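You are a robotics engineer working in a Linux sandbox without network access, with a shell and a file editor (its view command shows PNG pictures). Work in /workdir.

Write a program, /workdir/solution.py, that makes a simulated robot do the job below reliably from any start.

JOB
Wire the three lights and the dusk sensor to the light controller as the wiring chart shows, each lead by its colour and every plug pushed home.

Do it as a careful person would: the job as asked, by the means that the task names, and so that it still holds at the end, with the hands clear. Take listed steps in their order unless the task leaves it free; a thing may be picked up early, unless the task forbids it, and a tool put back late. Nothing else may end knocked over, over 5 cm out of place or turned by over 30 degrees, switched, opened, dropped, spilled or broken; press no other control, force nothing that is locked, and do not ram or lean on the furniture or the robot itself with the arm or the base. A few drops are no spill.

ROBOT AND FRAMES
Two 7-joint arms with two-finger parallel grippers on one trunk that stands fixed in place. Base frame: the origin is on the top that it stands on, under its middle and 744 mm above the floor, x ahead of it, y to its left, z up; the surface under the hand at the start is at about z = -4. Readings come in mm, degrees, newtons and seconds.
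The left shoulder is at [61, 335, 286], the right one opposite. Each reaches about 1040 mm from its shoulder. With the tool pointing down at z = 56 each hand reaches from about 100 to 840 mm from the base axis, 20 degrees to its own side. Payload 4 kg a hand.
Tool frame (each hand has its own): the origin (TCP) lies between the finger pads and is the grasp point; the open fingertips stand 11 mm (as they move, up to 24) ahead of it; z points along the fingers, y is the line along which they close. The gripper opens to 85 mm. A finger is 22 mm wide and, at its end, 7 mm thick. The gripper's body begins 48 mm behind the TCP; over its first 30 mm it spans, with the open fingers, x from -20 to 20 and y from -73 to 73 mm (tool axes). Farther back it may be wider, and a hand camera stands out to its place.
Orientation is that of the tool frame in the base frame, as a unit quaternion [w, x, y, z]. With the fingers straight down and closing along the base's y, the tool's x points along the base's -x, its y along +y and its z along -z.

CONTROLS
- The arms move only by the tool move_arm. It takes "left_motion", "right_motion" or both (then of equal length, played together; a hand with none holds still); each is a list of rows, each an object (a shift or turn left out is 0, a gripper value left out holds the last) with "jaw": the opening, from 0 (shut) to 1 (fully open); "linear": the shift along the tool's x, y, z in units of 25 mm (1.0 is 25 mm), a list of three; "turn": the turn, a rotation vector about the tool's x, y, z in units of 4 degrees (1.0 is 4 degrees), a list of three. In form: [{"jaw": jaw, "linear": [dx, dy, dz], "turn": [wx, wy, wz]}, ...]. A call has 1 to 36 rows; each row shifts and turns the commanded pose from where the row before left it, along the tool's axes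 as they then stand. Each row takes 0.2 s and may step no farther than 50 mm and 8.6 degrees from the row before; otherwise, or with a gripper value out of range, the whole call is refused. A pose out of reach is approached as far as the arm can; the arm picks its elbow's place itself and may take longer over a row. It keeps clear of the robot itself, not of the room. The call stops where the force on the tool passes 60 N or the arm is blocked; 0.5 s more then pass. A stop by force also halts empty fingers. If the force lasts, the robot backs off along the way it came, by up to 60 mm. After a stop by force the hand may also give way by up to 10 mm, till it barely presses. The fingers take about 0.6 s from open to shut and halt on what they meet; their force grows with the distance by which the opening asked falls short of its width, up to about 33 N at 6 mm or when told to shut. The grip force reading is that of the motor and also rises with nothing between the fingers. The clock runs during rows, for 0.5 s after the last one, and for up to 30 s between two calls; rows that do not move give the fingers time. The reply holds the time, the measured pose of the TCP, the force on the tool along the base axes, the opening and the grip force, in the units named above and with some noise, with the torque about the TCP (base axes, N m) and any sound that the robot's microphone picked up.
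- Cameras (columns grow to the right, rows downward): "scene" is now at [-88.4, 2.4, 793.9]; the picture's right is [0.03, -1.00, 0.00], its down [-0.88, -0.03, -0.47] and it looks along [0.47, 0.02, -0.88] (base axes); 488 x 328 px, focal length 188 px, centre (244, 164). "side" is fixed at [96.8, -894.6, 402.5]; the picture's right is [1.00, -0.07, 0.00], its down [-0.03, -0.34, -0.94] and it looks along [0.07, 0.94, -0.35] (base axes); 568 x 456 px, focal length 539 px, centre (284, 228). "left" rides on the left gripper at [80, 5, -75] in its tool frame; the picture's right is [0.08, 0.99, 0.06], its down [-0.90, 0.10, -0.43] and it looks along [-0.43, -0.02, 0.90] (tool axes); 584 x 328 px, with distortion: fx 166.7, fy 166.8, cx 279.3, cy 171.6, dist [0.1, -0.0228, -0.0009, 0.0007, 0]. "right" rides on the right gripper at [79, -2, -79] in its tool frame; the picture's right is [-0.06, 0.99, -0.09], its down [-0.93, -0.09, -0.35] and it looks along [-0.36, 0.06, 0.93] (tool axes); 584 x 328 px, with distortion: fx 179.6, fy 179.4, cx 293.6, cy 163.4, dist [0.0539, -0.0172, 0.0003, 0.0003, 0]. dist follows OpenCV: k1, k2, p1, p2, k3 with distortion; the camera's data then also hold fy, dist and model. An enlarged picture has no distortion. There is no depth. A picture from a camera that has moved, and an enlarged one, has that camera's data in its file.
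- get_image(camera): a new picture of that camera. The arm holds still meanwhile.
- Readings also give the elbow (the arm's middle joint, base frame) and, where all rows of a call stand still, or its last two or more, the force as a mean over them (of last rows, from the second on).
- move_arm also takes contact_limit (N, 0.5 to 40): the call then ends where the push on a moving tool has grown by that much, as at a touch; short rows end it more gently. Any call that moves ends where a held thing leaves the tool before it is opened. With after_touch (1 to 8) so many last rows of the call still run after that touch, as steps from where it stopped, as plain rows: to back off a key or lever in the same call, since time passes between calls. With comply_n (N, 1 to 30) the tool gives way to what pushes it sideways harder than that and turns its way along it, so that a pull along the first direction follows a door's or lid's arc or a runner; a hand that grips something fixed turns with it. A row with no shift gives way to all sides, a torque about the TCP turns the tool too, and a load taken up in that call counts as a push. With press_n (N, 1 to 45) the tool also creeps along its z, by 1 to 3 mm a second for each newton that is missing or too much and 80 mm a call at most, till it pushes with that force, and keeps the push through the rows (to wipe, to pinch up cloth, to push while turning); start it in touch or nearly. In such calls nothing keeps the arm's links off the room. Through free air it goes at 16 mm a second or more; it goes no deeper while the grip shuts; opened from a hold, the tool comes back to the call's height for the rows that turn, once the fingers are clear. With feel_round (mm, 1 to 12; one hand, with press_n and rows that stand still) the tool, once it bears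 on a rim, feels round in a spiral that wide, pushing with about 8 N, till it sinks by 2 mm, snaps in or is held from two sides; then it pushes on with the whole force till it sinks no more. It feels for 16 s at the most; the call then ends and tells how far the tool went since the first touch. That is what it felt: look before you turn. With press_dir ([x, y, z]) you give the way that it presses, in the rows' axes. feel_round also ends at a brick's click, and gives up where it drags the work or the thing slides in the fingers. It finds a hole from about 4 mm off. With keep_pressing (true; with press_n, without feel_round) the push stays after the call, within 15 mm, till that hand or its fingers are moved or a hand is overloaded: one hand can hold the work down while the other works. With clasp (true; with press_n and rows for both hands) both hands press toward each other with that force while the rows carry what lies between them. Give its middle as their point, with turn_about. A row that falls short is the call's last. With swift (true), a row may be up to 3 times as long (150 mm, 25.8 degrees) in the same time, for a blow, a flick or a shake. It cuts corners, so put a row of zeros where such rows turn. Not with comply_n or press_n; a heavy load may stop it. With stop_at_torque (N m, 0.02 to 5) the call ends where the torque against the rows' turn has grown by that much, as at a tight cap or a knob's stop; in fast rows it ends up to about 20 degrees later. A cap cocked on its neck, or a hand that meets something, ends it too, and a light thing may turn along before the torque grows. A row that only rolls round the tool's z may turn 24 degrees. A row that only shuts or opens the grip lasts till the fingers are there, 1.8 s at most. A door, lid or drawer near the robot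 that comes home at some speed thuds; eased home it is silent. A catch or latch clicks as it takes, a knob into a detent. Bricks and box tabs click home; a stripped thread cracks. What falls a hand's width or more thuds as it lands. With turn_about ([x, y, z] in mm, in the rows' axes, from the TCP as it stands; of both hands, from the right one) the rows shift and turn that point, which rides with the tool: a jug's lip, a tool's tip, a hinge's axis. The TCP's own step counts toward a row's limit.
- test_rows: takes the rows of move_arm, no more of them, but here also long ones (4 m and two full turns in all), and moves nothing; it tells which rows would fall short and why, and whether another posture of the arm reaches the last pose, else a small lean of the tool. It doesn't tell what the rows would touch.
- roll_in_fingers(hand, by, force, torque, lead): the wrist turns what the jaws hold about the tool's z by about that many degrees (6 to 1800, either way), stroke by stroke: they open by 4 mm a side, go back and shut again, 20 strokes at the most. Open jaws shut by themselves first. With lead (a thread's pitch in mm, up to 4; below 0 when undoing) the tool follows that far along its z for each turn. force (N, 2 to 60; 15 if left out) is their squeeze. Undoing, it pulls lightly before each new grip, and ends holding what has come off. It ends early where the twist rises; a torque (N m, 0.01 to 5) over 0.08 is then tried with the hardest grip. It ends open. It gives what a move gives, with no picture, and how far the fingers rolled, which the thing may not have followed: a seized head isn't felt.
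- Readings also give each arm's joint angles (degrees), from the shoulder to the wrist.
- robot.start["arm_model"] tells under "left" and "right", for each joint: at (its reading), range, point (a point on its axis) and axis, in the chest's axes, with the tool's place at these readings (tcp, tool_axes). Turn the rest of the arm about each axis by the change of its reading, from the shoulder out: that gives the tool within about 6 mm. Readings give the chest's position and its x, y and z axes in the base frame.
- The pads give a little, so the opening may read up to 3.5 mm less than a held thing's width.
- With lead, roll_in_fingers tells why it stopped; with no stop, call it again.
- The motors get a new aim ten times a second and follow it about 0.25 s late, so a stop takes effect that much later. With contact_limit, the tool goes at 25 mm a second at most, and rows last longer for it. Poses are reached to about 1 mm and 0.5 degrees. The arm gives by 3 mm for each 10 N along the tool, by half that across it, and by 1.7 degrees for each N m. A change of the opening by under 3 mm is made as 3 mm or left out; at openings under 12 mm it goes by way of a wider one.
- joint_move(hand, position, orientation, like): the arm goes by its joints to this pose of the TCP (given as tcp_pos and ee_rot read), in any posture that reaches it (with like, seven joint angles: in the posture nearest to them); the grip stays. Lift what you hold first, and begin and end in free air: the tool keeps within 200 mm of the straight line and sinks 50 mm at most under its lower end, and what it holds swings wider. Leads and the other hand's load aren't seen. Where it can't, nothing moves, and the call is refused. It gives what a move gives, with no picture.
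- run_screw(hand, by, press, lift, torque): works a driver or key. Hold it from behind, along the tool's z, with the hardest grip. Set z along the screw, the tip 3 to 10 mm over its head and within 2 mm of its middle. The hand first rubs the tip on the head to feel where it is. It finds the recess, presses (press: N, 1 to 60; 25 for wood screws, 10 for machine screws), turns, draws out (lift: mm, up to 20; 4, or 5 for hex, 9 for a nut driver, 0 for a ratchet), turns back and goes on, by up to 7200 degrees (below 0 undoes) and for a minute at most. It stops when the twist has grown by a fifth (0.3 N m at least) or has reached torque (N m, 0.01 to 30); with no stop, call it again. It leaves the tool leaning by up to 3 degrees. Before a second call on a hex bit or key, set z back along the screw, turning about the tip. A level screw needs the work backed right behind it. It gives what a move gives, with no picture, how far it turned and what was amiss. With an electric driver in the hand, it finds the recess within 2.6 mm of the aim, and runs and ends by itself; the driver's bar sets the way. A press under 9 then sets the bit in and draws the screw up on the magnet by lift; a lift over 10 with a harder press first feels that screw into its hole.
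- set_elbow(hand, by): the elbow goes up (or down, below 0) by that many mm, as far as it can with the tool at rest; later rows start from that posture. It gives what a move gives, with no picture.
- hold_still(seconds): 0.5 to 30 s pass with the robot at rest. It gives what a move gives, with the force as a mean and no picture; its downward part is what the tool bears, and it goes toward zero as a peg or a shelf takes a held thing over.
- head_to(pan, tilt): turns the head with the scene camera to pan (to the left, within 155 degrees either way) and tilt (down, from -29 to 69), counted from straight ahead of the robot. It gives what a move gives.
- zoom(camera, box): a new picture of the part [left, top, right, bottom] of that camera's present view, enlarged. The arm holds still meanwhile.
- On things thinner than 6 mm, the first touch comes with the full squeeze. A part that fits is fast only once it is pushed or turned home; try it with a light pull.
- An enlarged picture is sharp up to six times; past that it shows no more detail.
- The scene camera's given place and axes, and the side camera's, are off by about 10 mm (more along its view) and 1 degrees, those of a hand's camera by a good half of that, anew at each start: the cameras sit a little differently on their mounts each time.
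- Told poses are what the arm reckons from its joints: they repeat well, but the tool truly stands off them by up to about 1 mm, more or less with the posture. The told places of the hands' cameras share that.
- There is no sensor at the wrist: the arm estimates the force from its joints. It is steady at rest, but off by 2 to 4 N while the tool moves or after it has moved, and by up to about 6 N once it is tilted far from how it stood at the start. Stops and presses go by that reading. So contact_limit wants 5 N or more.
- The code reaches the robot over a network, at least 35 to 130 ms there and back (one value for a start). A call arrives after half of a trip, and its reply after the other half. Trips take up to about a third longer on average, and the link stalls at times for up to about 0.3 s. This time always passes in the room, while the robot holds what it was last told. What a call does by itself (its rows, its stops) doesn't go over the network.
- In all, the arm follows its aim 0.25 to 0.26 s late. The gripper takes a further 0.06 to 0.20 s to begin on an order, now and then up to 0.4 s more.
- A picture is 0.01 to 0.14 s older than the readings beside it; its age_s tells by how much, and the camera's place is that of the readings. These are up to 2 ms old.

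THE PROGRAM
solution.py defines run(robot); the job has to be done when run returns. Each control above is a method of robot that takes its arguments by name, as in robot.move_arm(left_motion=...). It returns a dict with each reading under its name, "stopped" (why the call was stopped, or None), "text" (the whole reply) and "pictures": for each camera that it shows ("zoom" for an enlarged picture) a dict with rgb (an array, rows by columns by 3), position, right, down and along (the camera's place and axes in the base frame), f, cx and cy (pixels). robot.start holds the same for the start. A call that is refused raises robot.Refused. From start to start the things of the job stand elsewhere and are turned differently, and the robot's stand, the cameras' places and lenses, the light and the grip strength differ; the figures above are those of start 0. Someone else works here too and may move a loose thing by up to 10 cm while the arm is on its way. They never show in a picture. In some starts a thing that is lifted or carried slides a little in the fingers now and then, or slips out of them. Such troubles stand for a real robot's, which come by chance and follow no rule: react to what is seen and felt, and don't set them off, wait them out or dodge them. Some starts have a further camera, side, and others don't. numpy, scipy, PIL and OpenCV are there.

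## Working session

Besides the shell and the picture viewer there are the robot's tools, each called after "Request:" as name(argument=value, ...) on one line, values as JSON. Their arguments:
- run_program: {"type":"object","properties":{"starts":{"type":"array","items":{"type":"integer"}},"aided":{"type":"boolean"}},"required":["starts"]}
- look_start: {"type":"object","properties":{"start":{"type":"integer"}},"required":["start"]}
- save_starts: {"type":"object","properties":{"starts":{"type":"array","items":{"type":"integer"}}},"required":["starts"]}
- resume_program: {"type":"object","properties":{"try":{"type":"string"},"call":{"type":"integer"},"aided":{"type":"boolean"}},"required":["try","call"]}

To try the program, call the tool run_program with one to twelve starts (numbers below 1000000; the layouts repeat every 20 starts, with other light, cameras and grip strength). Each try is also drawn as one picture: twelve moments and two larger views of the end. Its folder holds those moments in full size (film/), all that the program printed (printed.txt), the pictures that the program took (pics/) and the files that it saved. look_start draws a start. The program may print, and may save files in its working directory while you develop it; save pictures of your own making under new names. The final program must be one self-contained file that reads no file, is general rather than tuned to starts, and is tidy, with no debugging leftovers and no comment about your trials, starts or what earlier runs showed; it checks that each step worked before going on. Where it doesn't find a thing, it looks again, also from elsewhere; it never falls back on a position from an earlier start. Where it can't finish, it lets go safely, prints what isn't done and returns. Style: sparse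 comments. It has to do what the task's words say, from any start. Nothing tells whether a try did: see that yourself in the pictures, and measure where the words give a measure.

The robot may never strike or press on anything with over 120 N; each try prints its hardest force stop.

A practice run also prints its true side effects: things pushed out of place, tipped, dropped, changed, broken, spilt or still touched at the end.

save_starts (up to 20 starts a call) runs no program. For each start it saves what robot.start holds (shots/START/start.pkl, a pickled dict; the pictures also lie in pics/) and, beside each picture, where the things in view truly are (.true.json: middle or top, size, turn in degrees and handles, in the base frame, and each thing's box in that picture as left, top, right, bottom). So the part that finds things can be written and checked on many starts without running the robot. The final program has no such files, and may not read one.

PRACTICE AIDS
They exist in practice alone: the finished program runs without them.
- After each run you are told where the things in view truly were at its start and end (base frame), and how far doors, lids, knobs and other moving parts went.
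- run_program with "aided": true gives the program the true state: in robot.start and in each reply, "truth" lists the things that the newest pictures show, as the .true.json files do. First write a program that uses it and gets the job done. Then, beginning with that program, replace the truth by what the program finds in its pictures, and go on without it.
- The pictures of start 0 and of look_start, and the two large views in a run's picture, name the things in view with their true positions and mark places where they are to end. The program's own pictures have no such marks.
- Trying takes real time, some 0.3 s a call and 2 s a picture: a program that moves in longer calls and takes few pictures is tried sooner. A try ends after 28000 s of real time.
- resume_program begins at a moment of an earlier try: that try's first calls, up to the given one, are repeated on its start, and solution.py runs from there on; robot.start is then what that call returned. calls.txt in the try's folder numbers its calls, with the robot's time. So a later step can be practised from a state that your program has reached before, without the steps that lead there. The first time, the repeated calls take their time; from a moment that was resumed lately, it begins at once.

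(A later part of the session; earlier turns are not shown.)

Request:
run_program(starts=[500,501,502,503,504,505,506,507,508,509])

```text
start 500: the program ran to its end; ended at 1096 s after 784 calls; force stops 0; side effects: none; picture: runs/033_start500/film.png
truly, at the start (base frame, mm): red lead middle [291.0, 100.0, -1.0]; red plug middle [318.0, 359.0, 4.0], turned -96.0 degrees; red plug middle [276.0, -163.0, 4.0], turned -84.0 degrees; blue lead middle [199.0, -142.0, 0.0]; blue plug middle [274.0, 108.0, 4.0], turned -118.0 degrees; blue plug middle [174.0, -405.0, 4.0], turned -130.0 degrees; yellow lead middle [110.0, -30.0, -1.0]; yellow plug middle [54.0, 193.0, 4.0], turned -63.0 degrees; yellow plug middle [132.0, -285.0, 4.0], turned -96.0 degrees; white lead middle [234.0, -74.0, -1.0]; white plug middle [222.0, 199.0, 4.0], turned -82.0 degrees; white plug middle [246.0, -346.0, 4.0], turned -80.0 degrees; wiring chart middle [562.0, 34.0, 122.0], turned -85.0 degrees
truly, at the end (base frame, mm): red lead middle [185.0, 131.0, 9.0]; red plug middle [316.0, 165.0, 34.0], turned 18.0 degrees; red plug middle [319.0, 39.0, 34.0], turned -96.0 degrees; blue lead middle [205.0, 164.0, 13.0]; blue plug middle [312.0, 285.0, 34.0], turned 87.0 degrees; blue plug middle [320.0, -10.0, 35.0], turned -65.0 degrees; yellow lead middle [206.0, -230.0, 14.0]; yellow plug middle [322.0, -60.0, 34.0], turned -88.0 degrees; yellow plug middle [329.0, -355.0, 34.0], turned 93.0 degrees; white lead middle [191.0, -144.0, 11.0]; white plug middle [323.0, -109.0, 34.0], turned 88.0 degrees; white plug middle [326.0, -235.0, 34.0], turned 106.0 degrees
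chart: {'red': ('A', 'STEP'), 'blue': ('B', 'POST'), 'yellow': ('C', 'SENSOR'), 'white': ('D', 'SPOT')}
white is in SPOT
white is in D
yellow is in SENSOR
yellow is in C
red is in STEP
red is in A
blue is in POST
another cord lies against the blue one
a cord lies over the blue plug
a cord lies over the blue plug
blue is in B
done: all eight plugs are home

start 501: the program ran to its end; ended at 1699 s after 1124 calls; force stops 0; side effects: none; picture: runs/033_start501/film.png
truly, at the start (base frame, mm): red lead middle [279.0, 320.0, -1.0]; red plug middle [177.0, 566.0, 4.0], turned 8.0 degrees; red plug middle [272.0, 58.0, 4.0], turned -137.0 degrees; blue lead middle [122.0, 241.0, -1.0]; blue plug middle [126.0, 501.0, 4.0], turned -81.0 degrees; blue plug middle [68.0, -19.0, 4.0], turned -107.0 degrees; yellow lead middle [190.0, 139.0, -1.0]; yellow plug middle [172.0, 403.0, 4.0], turned -78.0 degrees; yellow plug middle [96.0, -79.0, 4.0], turned 180.0 degrees; white lead middle [250.0, 194.0, -1.0]; white plug middle [283.0, 402.0, 4.0], turned 6.0 degrees; white plug middle [203.0, -58.0, 4.0], turned -83.0 degrees; wiring chart middle [566.0, 160.0, 134.0], turned -93.0 degrees; lamp carton middle [654.0, 652.0, 78.0], turned 171.0 degrees
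truly, at the end (base frame, mm): red lead middle [215.0, 348.0, 11.0]; red plug middle [322.0, 375.0, 37.0], turned -98.0 degrees; red plug middle [310.0, 256.0, 37.0], turned -173.0 degrees; blue lead middle [221.0, 307.0, 14.0]; blue plug middle [334.0, 494.0, 37.0], turned -94.0 degrees; blue plug middle [304.0, 203.0, 37.0], turned -100.0 degrees; yellow lead middle [160.0, 16.0, 13.0]; yellow plug middle [299.0, 149.0, 37.0], turned -157.0 degrees; yellow plug middle [269.0, -143.0, 37.0], turned -99.0 degrees; white lead middle [182.0, -13.0, 10.0]; white plug middle [293.0, 95.0, 37.0], turned 84.0 degrees; white plug middle [281.0, -24.0, 37.0], turned 179.0 degrees
chart: {'red': ('A', 'STEP'), 'blue': ('B', 'POST'), 'yellow': ('C', 'SENSOR'), 'white': ('D', 'SPOT')}
red is in A
the red plug was not gripped well
red is in STEP
white is in SPOT
another cord lies against the white one
another cord lies against the white one
blue is in POST
another cord lies against the white one
another cord lies against the white one
blue is in B
white is in D
yellow is in SENSOR
yellow is in C
done: all eight plugs are home

start 502: the program ran to its end; ended at 1463 s after 859 calls; force stops 1, the hardest at 60 N; side effects: none; picture: runs/033_start502/film.png
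truly, at the start (base frame, mm): red lead middle [318.0, 205.0, -2.0]; red plug middle [334.0, 475.0, 3.0], turned -94.0 degrees; red plug middle [234.0, -48.0, 4.0], turned -116.0 degrees; blue lead middle [148.0, 43.0, -2.0]; blue plug middle [131.0, 289.0, 3.0], turned -95.0 degrees; blue plug middle [104.0, -199.0, 3.0], turned -91.0 degrees; yellow lead middle [147.0, 114.0, -1.0]; yellow plug middle [168.0, 373.0, 3.0], turned -101.0 degrees; yellow plug middle [170.0, -135.0, 4.0], turned -50.0 degrees; white lead middle [255.0, 27.0, -1.0]; white plug middle [244.0, 289.0, 3.0], turned 170.0 degrees; white plug middle [281.0, -238.0, 3.0], turned -92.0 degrees; wiring chart middle [603.0, 176.0, 126.0], turned -95.0 degrees; lamp carton middle [653.0, 651.0, 38.0], turned -144.0 degrees
truly, at the end (base frame, mm): red lead middle [233.0, 361.0, 14.0]; red plug middle [348.0, 344.0, 38.0], turned 83.0 degrees; red plug middle [337.0, 229.0, 38.0], turned -98.0 degrees; blue lead middle [221.0, 308.0, 17.0]; blue plug middle [359.0, 464.0, 38.0], turned 84.0 degrees; blue plug middle [332.0, 173.0, 38.0], turned 85.0 degrees; yellow lead middle [188.0, -19.0, 10.0]; yellow plug middle [327.0, 117.0, 38.0], turned 85.0 degrees; yellow plug middle [302.0, -174.0, 38.0], turned 179.0 degrees; white lead middle [178.0, 18.0, 18.0]; white plug middle [322.0, 61.0, 38.0], turned -79.0 degrees; white plug middle [312.0, -55.0, 38.0], turned -155.0 degrees
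chart: {'red': ('A', 'STEP'), 'blue': ('B', 'POST'), 'yellow': ('C', 'SENSOR'), 'white': ('D', 'SPOT')}
red is in STEP
the red plug was not gripped well
red is in A
white is in SPOT
a cord lies over the white plug
a cord lies over the white plug
white is in D
yellow is in SENSOR
yellow is in C
blue is in POST
blue is in B
done: all eight plugs are home

start 503: the program ran to its end; ended at 771 s after 591 calls; force stops 0; side effects: none; picture: runs/033_start503/film.png
truly, at the start (base frame, mm): red lead middle [173.0, 108.0, 0.0]; red plug middle [218.0, 344.0, 6.0], turned 137.0 degrees; red plug middle [156.0, -152.0, 5.0], turned -13.0 degrees; blue lead middle [226.0, 34.0, 2.0]; blue plug middle [135.0, 288.0, 5.0], turned -62.0 degrees; blue plug middle [299.0, -228.0, 5.0], turned -177.0 degrees; yellow lead middle [253.0, 85.0, 0.0]; yellow plug middle [256.0, 357.0, 5.0], turned -151.0 degrees; yellow plug middle [217.0, -186.0, 5.0], turned -100.0 degrees; white lead middle [225.0, -81.0, 1.0]; white plug middle [211.0, 192.0, 5.0], turned -87.0 degrees; white plug middle [241.0, -353.0, 5.0], turned -89.0 degrees; wiring chart middle [572.0, 46.0, 133.0], turned -86.0 degrees; tie carton middle [646.0, -487.0, 22.0], turned -54.0 degrees
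truly, at the end (base frame, mm): red lead middle [176.0, 110.0, 11.0]; red plug middle [307.0, 178.0, 36.0], turned -79.0 degrees; red plug middle [316.0, 54.0, 36.0], turned 134.0 degrees; blue lead middle [190.0, 158.0, 15.0]; blue plug middle [298.0, 298.0, 36.0], turned 93.0 degrees; blue plug middle [320.0, 4.0, 36.0], turned -12.0 degrees; yellow lead middle [210.0, -212.0, 13.0]; yellow plug middle [323.0, -46.0, 36.0], turned 100.0 degrees; yellow plug middle [344.0, -340.0, 36.0], turned 97.0 degrees; white lead middle [195.0, -150.0, 12.0]; white plug middle [327.0, -97.0, 36.0], turned 32.0 degrees; white plug middle [335.0, -221.0, 36.0], turned 100.0 degrees
chart: {'red': ('A', 'STEP'), 'blue': ('B', 'POST'), 'yellow': ('C', 'SENSOR'), 'white': ('D', 'SPOT')}
white is in SPOT
white is in D
red is in STEP
red is in A
blue is in POST
blue is in B
yellow is in SENSOR
yellow is in C
done: all eight plugs are home

start 504: the program ran to its end; ended at 1368 s after 951 calls; force stops 0; side effects: none; picture: runs/033_start504/film.png
truly, at the start (base frame, mm): red lead middle [277.0, 163.0, 0.0]; red plug middle [356.0, 421.0, 4.0], turned -116.0 degrees; red plug middle [164.0, -78.0, 4.0], turned -111.0 degrees; blue lead middle [110.0, -44.0, -1.0]; blue plug middle [161.0, 208.0, 4.0], turned -89.0 degrees; blue plug middle [168.0, -300.0, 4.0], turned -63.0 degrees; yellow lead middle [151.0, 81.0, 0.0]; yellow plug middle [157.0, 326.0, 4.0], turned -54.0 degrees; yellow plug middle [59.0, -170.0, 4.0], turned -132.0 degrees; white lead middle [268.0, 3.0, -1.0]; white plug middle [246.0, 270.0, 4.0], turned -79.0 degrees; white plug middle [242.0, -259.0, 4.0], turned -97.0 degrees; wiring chart middle [553.0, 33.0, 131.0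], turned -96.0 degrees; lamp carton middle [626.0, 518.0, 41.0], turned -67.0 degrees
truly, at the end (base frame, mm): red lead middle [255.0, 129.0, 11.0]; red plug middle [317.0, 218.0, 38.0], turned 80.0 degrees; red plug middle [307.0, 101.0, 39.0], turned -36.0 degrees; blue lead middle [192.0, 206.0, 12.0]; blue plug middle [328.0, 337.0, 38.0], turned 84.0 degrees; blue plug middle [302.0, 46.0, 39.0], turned -91.0 degrees; yellow lead middle [159.0, -133.0, 14.0]; yellow plug middle [297.0, -10.0, 39.0], turned 86.0 degrees; yellow plug middle [272.0, -301.0, 38.0], turned 89.0 degrees; white lead middle [150.0, -104.0, 12.0]; white plug middle [292.0, -65.0, 38.0], turned -88.0 degrees; white plug middle [282.0, -181.0, 38.0], turned 87.0 degrees
chart: {'red': ('A', 'STEP'), 'blue': ('B', 'POST'), 'yellow': ('C', 'SENSOR'), 'white': ('D', 'SPOT')}
red is in STEP
red is in A
white is in SPOT
white is in D
a cord lies over the yellow plug
yellow is in SENSOR
yellow is in C
the blue plug does not go into POST
blue is in POST
blue is in B
done: all eight plugs are home

start 505: the program ran to its end; ended at 1408 s after 934 calls; force stops 0; side effects: none; picture: runs/033_start505/film.png
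truly, at the start (base frame, mm): red lead middle [182.0, 65.0, -3.0]; red plug middle [150.0, 329.0, 2.0], turned -3.0 degrees; red plug middle [194.0, -189.0, 2.0], turned -43.0 degrees; blue lead middle [-50.0, 3.0, -4.0]; blue plug middle [33.0, 216.0, 2.0], turned -114.0 degrees; blue plug middle [11.0, -253.0, 2.0], turned -57.0 degrees; yellow lead middle [196.0, 171.0, -3.0]; yellow plug middle [249.0, 424.0, 2.0], turned -80.0 degrees; yellow plug middle [124.0, -80.0, 2.0], turned -157.0 degrees; white lead middle [239.0, -87.0, -3.0]; white plug middle [222.0, 177.0, 2.0], turned -78.0 degrees; white plug middle [274.0, -348.0, 2.0], turned -102.0 degrees; wiring chart middle [539.0, -111.0, 127.0], turned -89.0 degrees; lamp carton middle [573.0, 514.0, 40.0], turned -127.0 degrees
truly, at the end (base frame, mm): red lead middle [203.0, 99.0, 16.0]; red plug middle [293.0, 211.0, 33.0], turned 84.0 degrees; red plug middle [289.0, 89.0, 34.0], turned -92.0 degrees; blue lead middle [201.0, 167.0, 11.0]; blue plug middle [298.0, 331.0, 33.0], turned 88.0 degrees; blue plug middle [287.0, 36.0, 33.0], turned 92.0 degrees; yellow lead middle [167.0, -127.0, 12.0]; yellow plug middle [285.0, -14.0, 34.0], turned 132.0 degrees; yellow plug middle [274.0, -309.0, 33.0], turned 88.0 degrees; white lead middle [166.0, -71.0, 11.0]; white plug middle [283.0, -67.0, 33.0], turned -36.0 degrees; white plug middle [278.0, -189.0, 33.0], turned 121.0 degrees
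chart: {'red': ('A', 'STEP'), 'blue': ('B', 'POST'), 'yellow': ('C', 'SENSOR'), 'white': ('D', 'SPOT')}
blue is in POST
blue is in B
white is in SPOT
white is in D
yellow is in SENSOR
yellow is in C
red is in STEP
the red plug was not gripped well
red is in A
done: all eight plugs are home

start 506: the program ran to its end; ended at 1154 s after 681 calls; force stops 0; side effects: none; picture: runs/033_start506/film.png
truly, at the start (base frame, mm): red lead middle [148.0, -112.0, 0.0]; red plug middle [169.0, 146.0, 4.0], turned -87.0 degrees; red plug middle [189.0, -374.0, 4.0], turned -85.0 degrees; blue lead middle [230.0, -222.0, 2.0]; blue plug middle [239.0, 27.0, 4.0], turned -151.0 degrees; blue plug middle [125.0, -455.0, 4.0], turned -22.0 degrees; yellow lead middle [198.0, 91.0, -1.0]; yellow plug middle [166.0, 342.0, 4.0], turned -72.0 degrees; yellow plug middle [229.0, -151.0, 4.0], turned -89.0 degrees; white lead middle [279.0, -67.0, 0.0]; white plug middle [274.0, 203.0, 4.0], turned -19.0 degrees; white plug middle [207.0, -307.0, 7.0], turned 98.0 degrees; wiring chart middle [579.0, 80.0, 127.0], turned -89.0 degrees; tie carton middle [552.0, -576.0, 21.0], turned -39.0 degrees; lamp carton middle [585.0, 470.0, 73.0], turned -8.0 degrees
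truly, at the end (base frame, mm): red lead middle [188.0, 57.0, 10.0]; red plug middle [314.0, 165.0, 33.0], turned 30.0 degrees; red plug middle [311.0, 37.0, 33.0], turned -155.0 degrees; blue lead middle [214.0, 95.0, 16.0]; blue plug middle [317.0, 285.0, 33.0], turned 88.0 degrees; blue plug middle [309.0, -11.0, 33.0], turned 168.0 degrees; yellow lead middle [219.0, -174.0, 14.0]; yellow plug middle [309.0, -58.0, 33.0], turned -1.0 degrees; yellow plug middle [301.0, -354.0, 33.0], turned 92.0 degrees; white lead middle [186.0, -136.0, 13.0]; white plug middle [308.0, -106.0, 33.0], turned -52.0 degrees; white plug middle [304.0, -234.0, 33.0], turned -95.0 degrees
chart: {'red': ('A', 'STEP'), 'blue': ('B', 'POST'), 'yellow': ('C', 'SENSOR'), 'white': ('D', 'SPOT')}
red is in STEP
red is in A
the blue plug was not gripped well
blue is in POST
blue is in B
yellow is in SENSOR
yellow is in C
white is in SPOT
white is in D
done: all eight plugs are home

start 507: the program ran to its end; ended at 1225 s after 798 calls; force stops 0; side effects: none; picture: runs/033_start507/film.png
truly, at the start (base frame, mm): red lead middle [307.0, 286.0, 0.0]; red plug middle [517.0, 451.0, 5.0], turned -108.0 degrees; red plug middle [83.0, 159.0, 5.0], turned 64.0 degrees; blue lead middle [245.0, 355.0, -1.0]; blue plug middle [324.0, 588.0, 5.0], turned -111.0 degrees; blue plug middle [28.0, 232.0, 5.0], turned -133.0 degrees; yellow lead middle [332.0, 379.0, -1.0]; yellow plug middle [467.0, 609.0, 5.0], turned -103.0 degrees; yellow plug middle [143.0, 190.0, 5.0], turned -164.0 degrees; white lead middle [307.0, 216.0, -1.0]; white plug middle [482.0, 403.0, 5.0], turned -139.0 degrees; white plug middle [122.0, 62.0, 5.0], turned -142.0 degrees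; wiring chart middle [466.0, -28.0, 135.0], turned -136.0 degrees
truly, at the end (base frame, mm): red lead middle [325.0, 392.0, 11.0]; red plug middle [471.0, 347.0, 38.0], turned -42.0 degrees; red plug middle [392.0, 259.0, 38.0], turned -132.0 degrees; blue lead middle [365.0, 332.0, 9.0]; blue plug middle [550.0, 436.0, 38.0], turned 39.0 degrees; blue plug middle [355.0, 218.0, 38.0], turned -179.0 degrees; yellow lead middle [140.0, 136.0, 29.0]; yellow plug middle [319.0, 178.0, 38.0], turned 49.0 degrees; yellow plug middle [124.0, -40.0, 38.0], turned 48.0 degrees; white lead middle [205.0, 209.0, 11.0]; white plug middle [283.0, 138.0, 38.0], turned -132.0 degrees; white plug middle [204.0, 49.0, 38.0], turned 118.0 degrees
chart: {'red': ('A', 'STEP'), 'blue': ('B', 'POST'), 'yellow': ('C', 'SENSOR'), 'white': ('D', 'SPOT')}
white is in SPOT
white is in D
red is in STEP
red is in A
yellow is in SENSOR
yellow is in C
blue is in POST
blue is in B
done: all eight plugs are home

start 508: the program ran to its end; ended at 2456 s after 1580 calls; force stops 0; side effects: none; picture: runs/033_start508/film.png
truly, at the start (base frame, mm): red lead middle [257.0, 60.0, -5.0]; red plug middle [273.0, 319.0, 0.0], turned -67.0 degrees; red plug middle [234.0, -209.0, 0.0], turned -55.0 degrees; blue lead middle [176.0, -99.0, -4.0]; blue plug middle [159.0, 170.0, 0.0], turned -124.0 degrees; blue plug middle [190.0, -370.0, 0.0], turned -64.0 degrees; yellow lead middle [185.0, 88.0, -5.0]; yellow plug middle [217.0, 356.0, 0.0], turned -91.0 degrees; yellow plug middle [148.0, -181.0, 0.0], turned -126.0 degrees; white lead middle [235.0, -90.0, -4.0]; white plug middle [219.0, 178.0, 3.0], turned 178.0 degrees; white plug middle [249.0, -357.0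, 0.0], turned -20.0 degrees; tie carton middle [609.0, -559.0, 16.0], turned -91.0 degrees; wiring chart middle [543.0, -105.0, 130.0], turned -93.0 degrees; lamp carton middle [578.0, 441.0, 47.0], turned -47.0 degrees
truly, at the end (base frame, mm): red lead middle [221.0, 85.0, 14.0]; red plug middle [311.0, 153.0, 30.0], turned 85.0 degrees; red plug middle [312.0, 29.0, 31.0], turned 25.0 degrees; blue lead middle [214.0, 166.0, 7.0]; blue plug middle [311.0, 273.0, 31.0], turned 87.0 degrees; blue plug middle [312.0, -21.0, 32.0], turned 28.0 degrees; yellow lead middle [254.0, -150.0, 10.0]; yellow plug middle [310.0, -72.0, 31.0], turned 84.0 degrees; yellow plug middle [313.0, -367.0, 32.0], turned 88.0 degrees; white lead middle [264.0, -91.0, 8.0]; white plug middle [312.0, -123.0, 31.0], turned -87.0 degrees; white plug middle [312.0, -246.0, 30.0], turned 103.0 degrees
chart: {'red': ('A', 'STEP'), 'blue': ('B', 'POST'), 'yellow': ('C', 'SENSOR'), 'white': ('D', 'SPOT')}
white is in SPOT
white is in D
red is in STEP
the red plug was not gripped well
red is in A
a cord lies over the yellow plug
a cord lies over the blue plug
a cord lies over the yellow plug
yellow is in SENSOR
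yellow is in C
blue is in POST
a cord lies over the blue plug
the blue plug does not lie as it seemed to
the right hand was stopped: stopped in row 2 (right hand): the force on the tool changed by as much as was asked; the commanded pose now lies on the row's line, as far along as the tool got
a cord lies over the blue plug
the right hand was stopped: stopped in row 2 (right hand): the force on the tool changed by as much as was asked; the commanded pose now lies on the row's line, as far along as the tool got
the right hand was stopped: stopped in row 2 (right hand): the force on the tool changed by as much as was asked; the commanded pose now lies on the row's line, as far along as the tool got
the right hand was stopped: stopped in row 2 (right hand): the force on the tool changed by as much as was asked; the commanded pose now lies on the row's line, as far along as the tool got
the right hand was stopped: stopped in row 2 (right hand): the force on the tool changed by as much as was asked; the commanded pose now lies on the row's line, as far along as the tool got
the blue cord was not gripped well
the right hand was stopped: stopped in row 2 (right hand): the force on the tool changed by as much as was asked; the commanded pose now lies on the row's line, as far along as the tool got
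the right hand was stopped: stopped in row 2 (right hand): the force on the tool changed by as much as was asked; the commanded pose now lies on the row's line, as far along as the tool got
the right hand was stopped: stopped in row 2 (right hand): the force on the tool changed by as much as was asked; the commanded pose now lies on the row's line, as far along as the tool got
the right hand was stopped: stopped in row 2 (right hand): the force on the tool changed by as much as was asked; the commanded pose now lies on the row's line, as far along as the tool got
the blue plug does not lie as it seemed to
the plug in SENSOR is not home
the left hand does not get down there
yellow is in SENSOR
blue is in B
done: all eight plugs are home

start 509: the program ran to its end; ended at 1683 s after 984 calls; force stops 0; side effects: none; picture: runs/033_start509/film.png
truly, at the start (base frame, mm): red lead middle [226.0, 241.0, 1.0]; red plug middle [169.0, 508.0, 6.0], turned -86.0 degrees; red plug middle [282.0, -26.0, 6.0], turned -75.0 degrees; blue lead middle [68.0, -8.0, 1.0]; blue plug middle [24.0, 252.0, 6.0], turned -79.0 degrees; blue plug middle [103.0, -259.0, 6.0], turned -80.0 degrees; yellow lead middle [192.0, 236.0, 2.0]; yellow plug middle [267.0, 481.0, 7.0], turned -113.0 degrees; yellow plug middle [180.0, -35.0, 6.0], turned -15.0 degrees; white lead middle [216.0, 132.0, 2.0]; white plug middle [272.0, 387.0, 8.0], turned 133.0 degrees; white plug middle [229.0, -139.0, 6.0], turned -23.0 degrees; wiring chart middle [546.0, 141.0, 135.0], turned -80.0 degrees; lamp carton middle [588.0, 617.0, 43.0], turned -92.0 degrees
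truly, at the end (base frame, mm): red lead middle [144.0, 206.0, 13.0]; red plug middle [278.0, 295.0, 39.0], turned 89.0 degrees; red plug middle [285.0, 175.0, 39.0], turned -95.0 degrees; blue lead middle [186.0, 210.0, 18.0]; blue plug middle [271.0, 414.0, 39.0], turned -83.0 degrees; blue plug middle [288.0, 122.0, 39.0], turned -81.0 degrees; yellow lead middle [206.0, -38.0, 30.0]; yellow plug middle [290.0, 69.0, 39.0], turned 104.0 degrees; yellow plug middle [307.0, -223.0, 39.0], turned 93.0 degrees; white lead middle [159.0, -54.0, 12.0]; white plug middle [294.0, 16.0, 38.0], turned 93.0 degrees; white plug middle [301.0, -104.0, 39.0], turned 133.0 degrees
chart: {'red': ('A', 'STEP'), 'blue': ('B', 'POST'), 'yellow': ('C', 'SENSOR'), 'white': ('D', 'SPOT')}
white is in SPOT
white is in D
yellow is in SENSOR
yellow is in C
a cord lies over the red plug
red is in A
red is in STEP
blue is in POST
the blue plug does not go into B
blue is in B
the right hand was stopped: stopped in row 2 (right hand): the force on the tool changed by as much as was asked; the commanded pose now lies on the row's line, as far along as the tool got
done: all eight plugs are home
```

View /workdir/runs/033_start508/film.png

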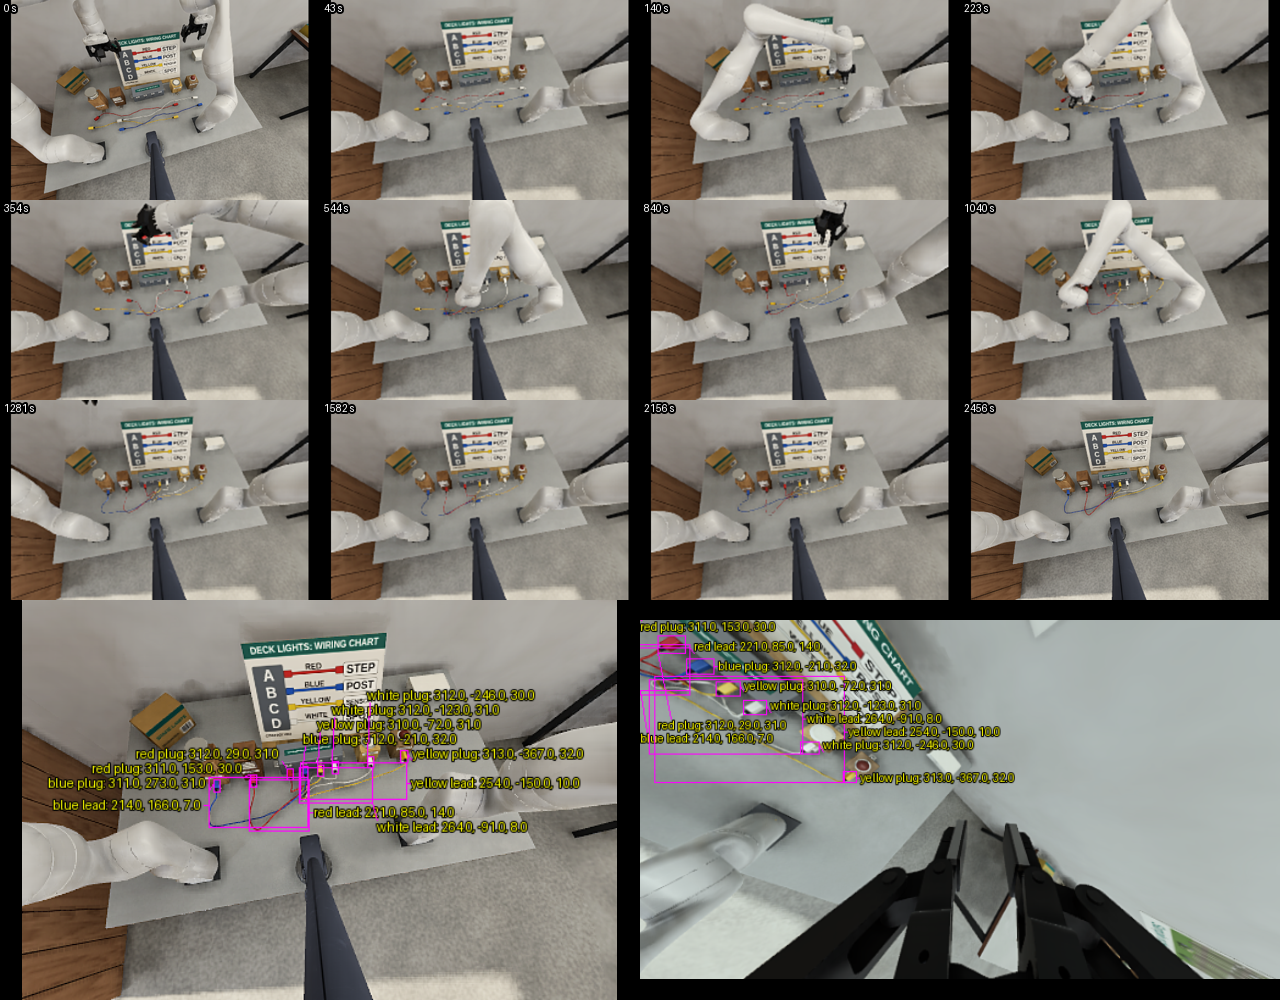

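```bash
cd /workdir && ls runs/033_start502 runs/033_start502/film && head -5 runs/033_start502/calls.txt && grep -n -i "stop\|60" runs/033_start502/calls.txt | grep -i stop | head
```

```text
runs/033_start502:
calls.txt
film
film.png
pics
printed.txt
solution.py

runs/033_start502/film:
00_0s.png
01_34s.png
02_91s.png
03_166s.png
04_236s.png
05_337s.png
06_519s.png
07_719s.png
08_887s.png
09_1052s.png
10_1302s.png
11_1463s.png
1 0.1 s zoom
2 0.2 s zoom
3 3.9 s joint_move
4 7.8 s joint_move
5 9.1 s head_to
```

```bash
cd /workdir && cat runs/033_start502/printed.txt; awk '{print $4}' runs/033_start502/calls.txt | sort | uniq -c; awk 'NF>4' runs/033_start502/calls.txt | head; grep -n "def slide" -A32 solution.py; grep -n "def rows" -A22 solution.py; grep -n "def hop" -A25 solution.py
```

```text
chart: {'red': ('A', 'STEP'), 'blue': ('B', 'POST'), 'yellow': ('C', 'SENSOR'), 'white': ('D', 'SPOT')}
red is in STEP
the red plug was not gripped well
red is in A
white is in SPOT
a cord lies over the white plug
a cord lies over the white plug
white is in D
yellow is in SENSOR
yellow is in C
blue is in POST
blue is in B
done: all eight plugs are home
      2 get_image
      2 head_to
    140 joint_move
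    434 move_arm
    281 zoom
1160:    def slide(self, p, R=None, step=20, **options):
1161-        """Moves the tool in a straight line; tells why it stopped early, if it did."""
1162-        start = self.aim
1163-        end = self.aim = p, start[1] if R is None else R
1164-        count = int(np.clip(np.ceil(max(length(p - start[0]) / step, angle_between(start[1], end[1]) / 6)), 1, 36))
1165-        turn = Rotation.from_matrix(start[1].T @ end[1]).as_rotvec(degrees=True) / count / 4
1166-        shift = (p - start[0]) / count / 25
1167-        return self.rows([{'linear': (shift @ pose_between(start, end, k / count)[1]).tolist(), 'turn': turn.tolist()}
1168-                          for k in range(count)], **options)
1169-
1170-    def ease(self, pose):
1171-        """Slides to a pose, ready to stop at a touch."""
1172-        if stopped := self.slide(*pose, contact_limit=13):
1173-            raise Trouble(f'the {self.hand} hand was stopped: {stopped}')
1174-        if length(self.force) > 17 or length(self.pose[0] - pose[0]) > 12 or angle_between(self.pose[1], pose[1]) > 6:
1175-            self.aim = self.pose
1176-            raise Trouble(f'the {self.hand} hand is held back')
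1177-
1178-    def gets_through(self, poses):
1179-        """Whether the arm, picking its own postures, is likely to pass these poses freely."""
1180-        q, space = self.q, self.rig.space(self.other)
1181-        for pose in poses:
1182-            options = self.kin.postures(*pose, 2, -30)
1183-            if not len(options) or length(options - q).min() > 55:
1184-                return False
1185-            q = options[length(options - q).argmin()]
1186-            if self.kin.slack(q) < 8 or self.link_clearance(q, hand_balls(*pose, 30), space) < 25:
1187-                return False
1188-        return True
1189-
1190-    def steer(self, posture, ahead):
1191-        """Goes back to the planned posture, with the tool at rest, where that matters for the poses ahead."""
1192-        if 7 < np.abs(self.q - posture).max() < 70 and not self.gets_through(ahead):
1154:    def rows(self, rows, **options):
1155-        reply = self.rig.call('move_arm', **{f'{self.hand}_motion': rows}, **options)
1156-        if reply['stopped'] or 'press_n' in options:
1157-            self.aim = self.pose
1158-        return reply['stopped']
1159-
1160-    def slide(self, p, R=None, step=20, **options):
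1161-        """Moves the tool in a straight line; tells why it stopped early, if it did."""
1162-        start = self.aim
1163-        end = self.aim = p, start[1] if R is None else R
1164-        count = int(np.clip(np.ceil(max(length(p - start[0]) / step, angle_between(start[1], end[1]) / 6)), 1, 36))
1165-        turn = Rotation.from_matrix(start[1].T @ end[1]).as_rotvec(degrees=True) / count / 4
1166-        shift = (p - start[0]) / count / 25
1167-        return self.rows([{'linear': (shift @ pose_between(start, end, k / count)[1]).tolist(), 'turn': turn.tolist()}
1168-                          for k in range(count)], **options)
1169-
1170-    def ease(self, pose):
1171-        """Slides to a pose, ready to stop at a touch."""
1172-        if stopped := self.slide(*pose, contact_limit=13):
1173-            raise Trouble(f'the {self.hand} hand was stopped: {stopped}')
1174-        if length(self.force) > 17 or length(self.pose[0] - pose[0]) > 12 or angle_between(self.pose[1], pose[1]) > 6:
1175-            self.aim = self.pose
1176-            raise Trouble(f'the {self.hand} hand is held back')
1094:    def hop(self, q, pose=None):
1095-        p, R = pose or self.kin.pose(q)
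1096-        reply = self.rig.call('joint_move', hand=self.hand, position=p.tolist(), like=q.tolist(),
1097-                              orientation=np.roll(Rotation.from_matrix(R).as_quat(), 1).tolist())
1098-        self.aim = self.pose if reply['stopped'] else (p, R)
1099-        if reply['stopped']:
1100-            raise Trouble(f'the {self.hand} arm was stopped: {reply["stopped"]}')
1101-
1102-    def join(self, start, end, pose=None):
1103-        """Goes straight from one posture to another, in pieces that the robot accepts and does not bend."""
1104-        p = self.kin.pose(joint_line(start, end))[0]
1105-        if len(p) < 13:
1106-            return self.hop(end, pose)
1107-        if length(p - np.linspace(p[0], p[-1], len(p))).max() < 140 and p[:, 2].min() > min(p[0, 2], p[-1, 2]) - 30:
1108-            with suppress(Refusal):
1109-                return self.hop(end, pose)
1110-        self.join(start, (start + end) / 2)
1111-        return self.join((start + end) / 2, end, pose)
1112-
1113-    def get_clear(self):
1114-        """Slides the hand up and out of a tight place; tells whether something held it back."""
1115-        space, (p, R) = self.rig.space(self.other), self.pose
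1116-        steps = 70 * np.vstack([Z, *[spin(Z, np.arange(0, 360, 45)) @ spin(X, slant) @ Z for slant in (35, 65)]])
1117-        room = np.minimum(self.rig.hand_clearance(np.linspace(p + 0 * steps, p + steps, 8), R, self.gap, space), 40)
1118-        for k in np.argsort(-room.mean(0) - steps[:, 2] / 10):
1119-            if room[:, k].min() >= min(room[0, k], 5) and self.kin.spans(p + steps[k], R):
```

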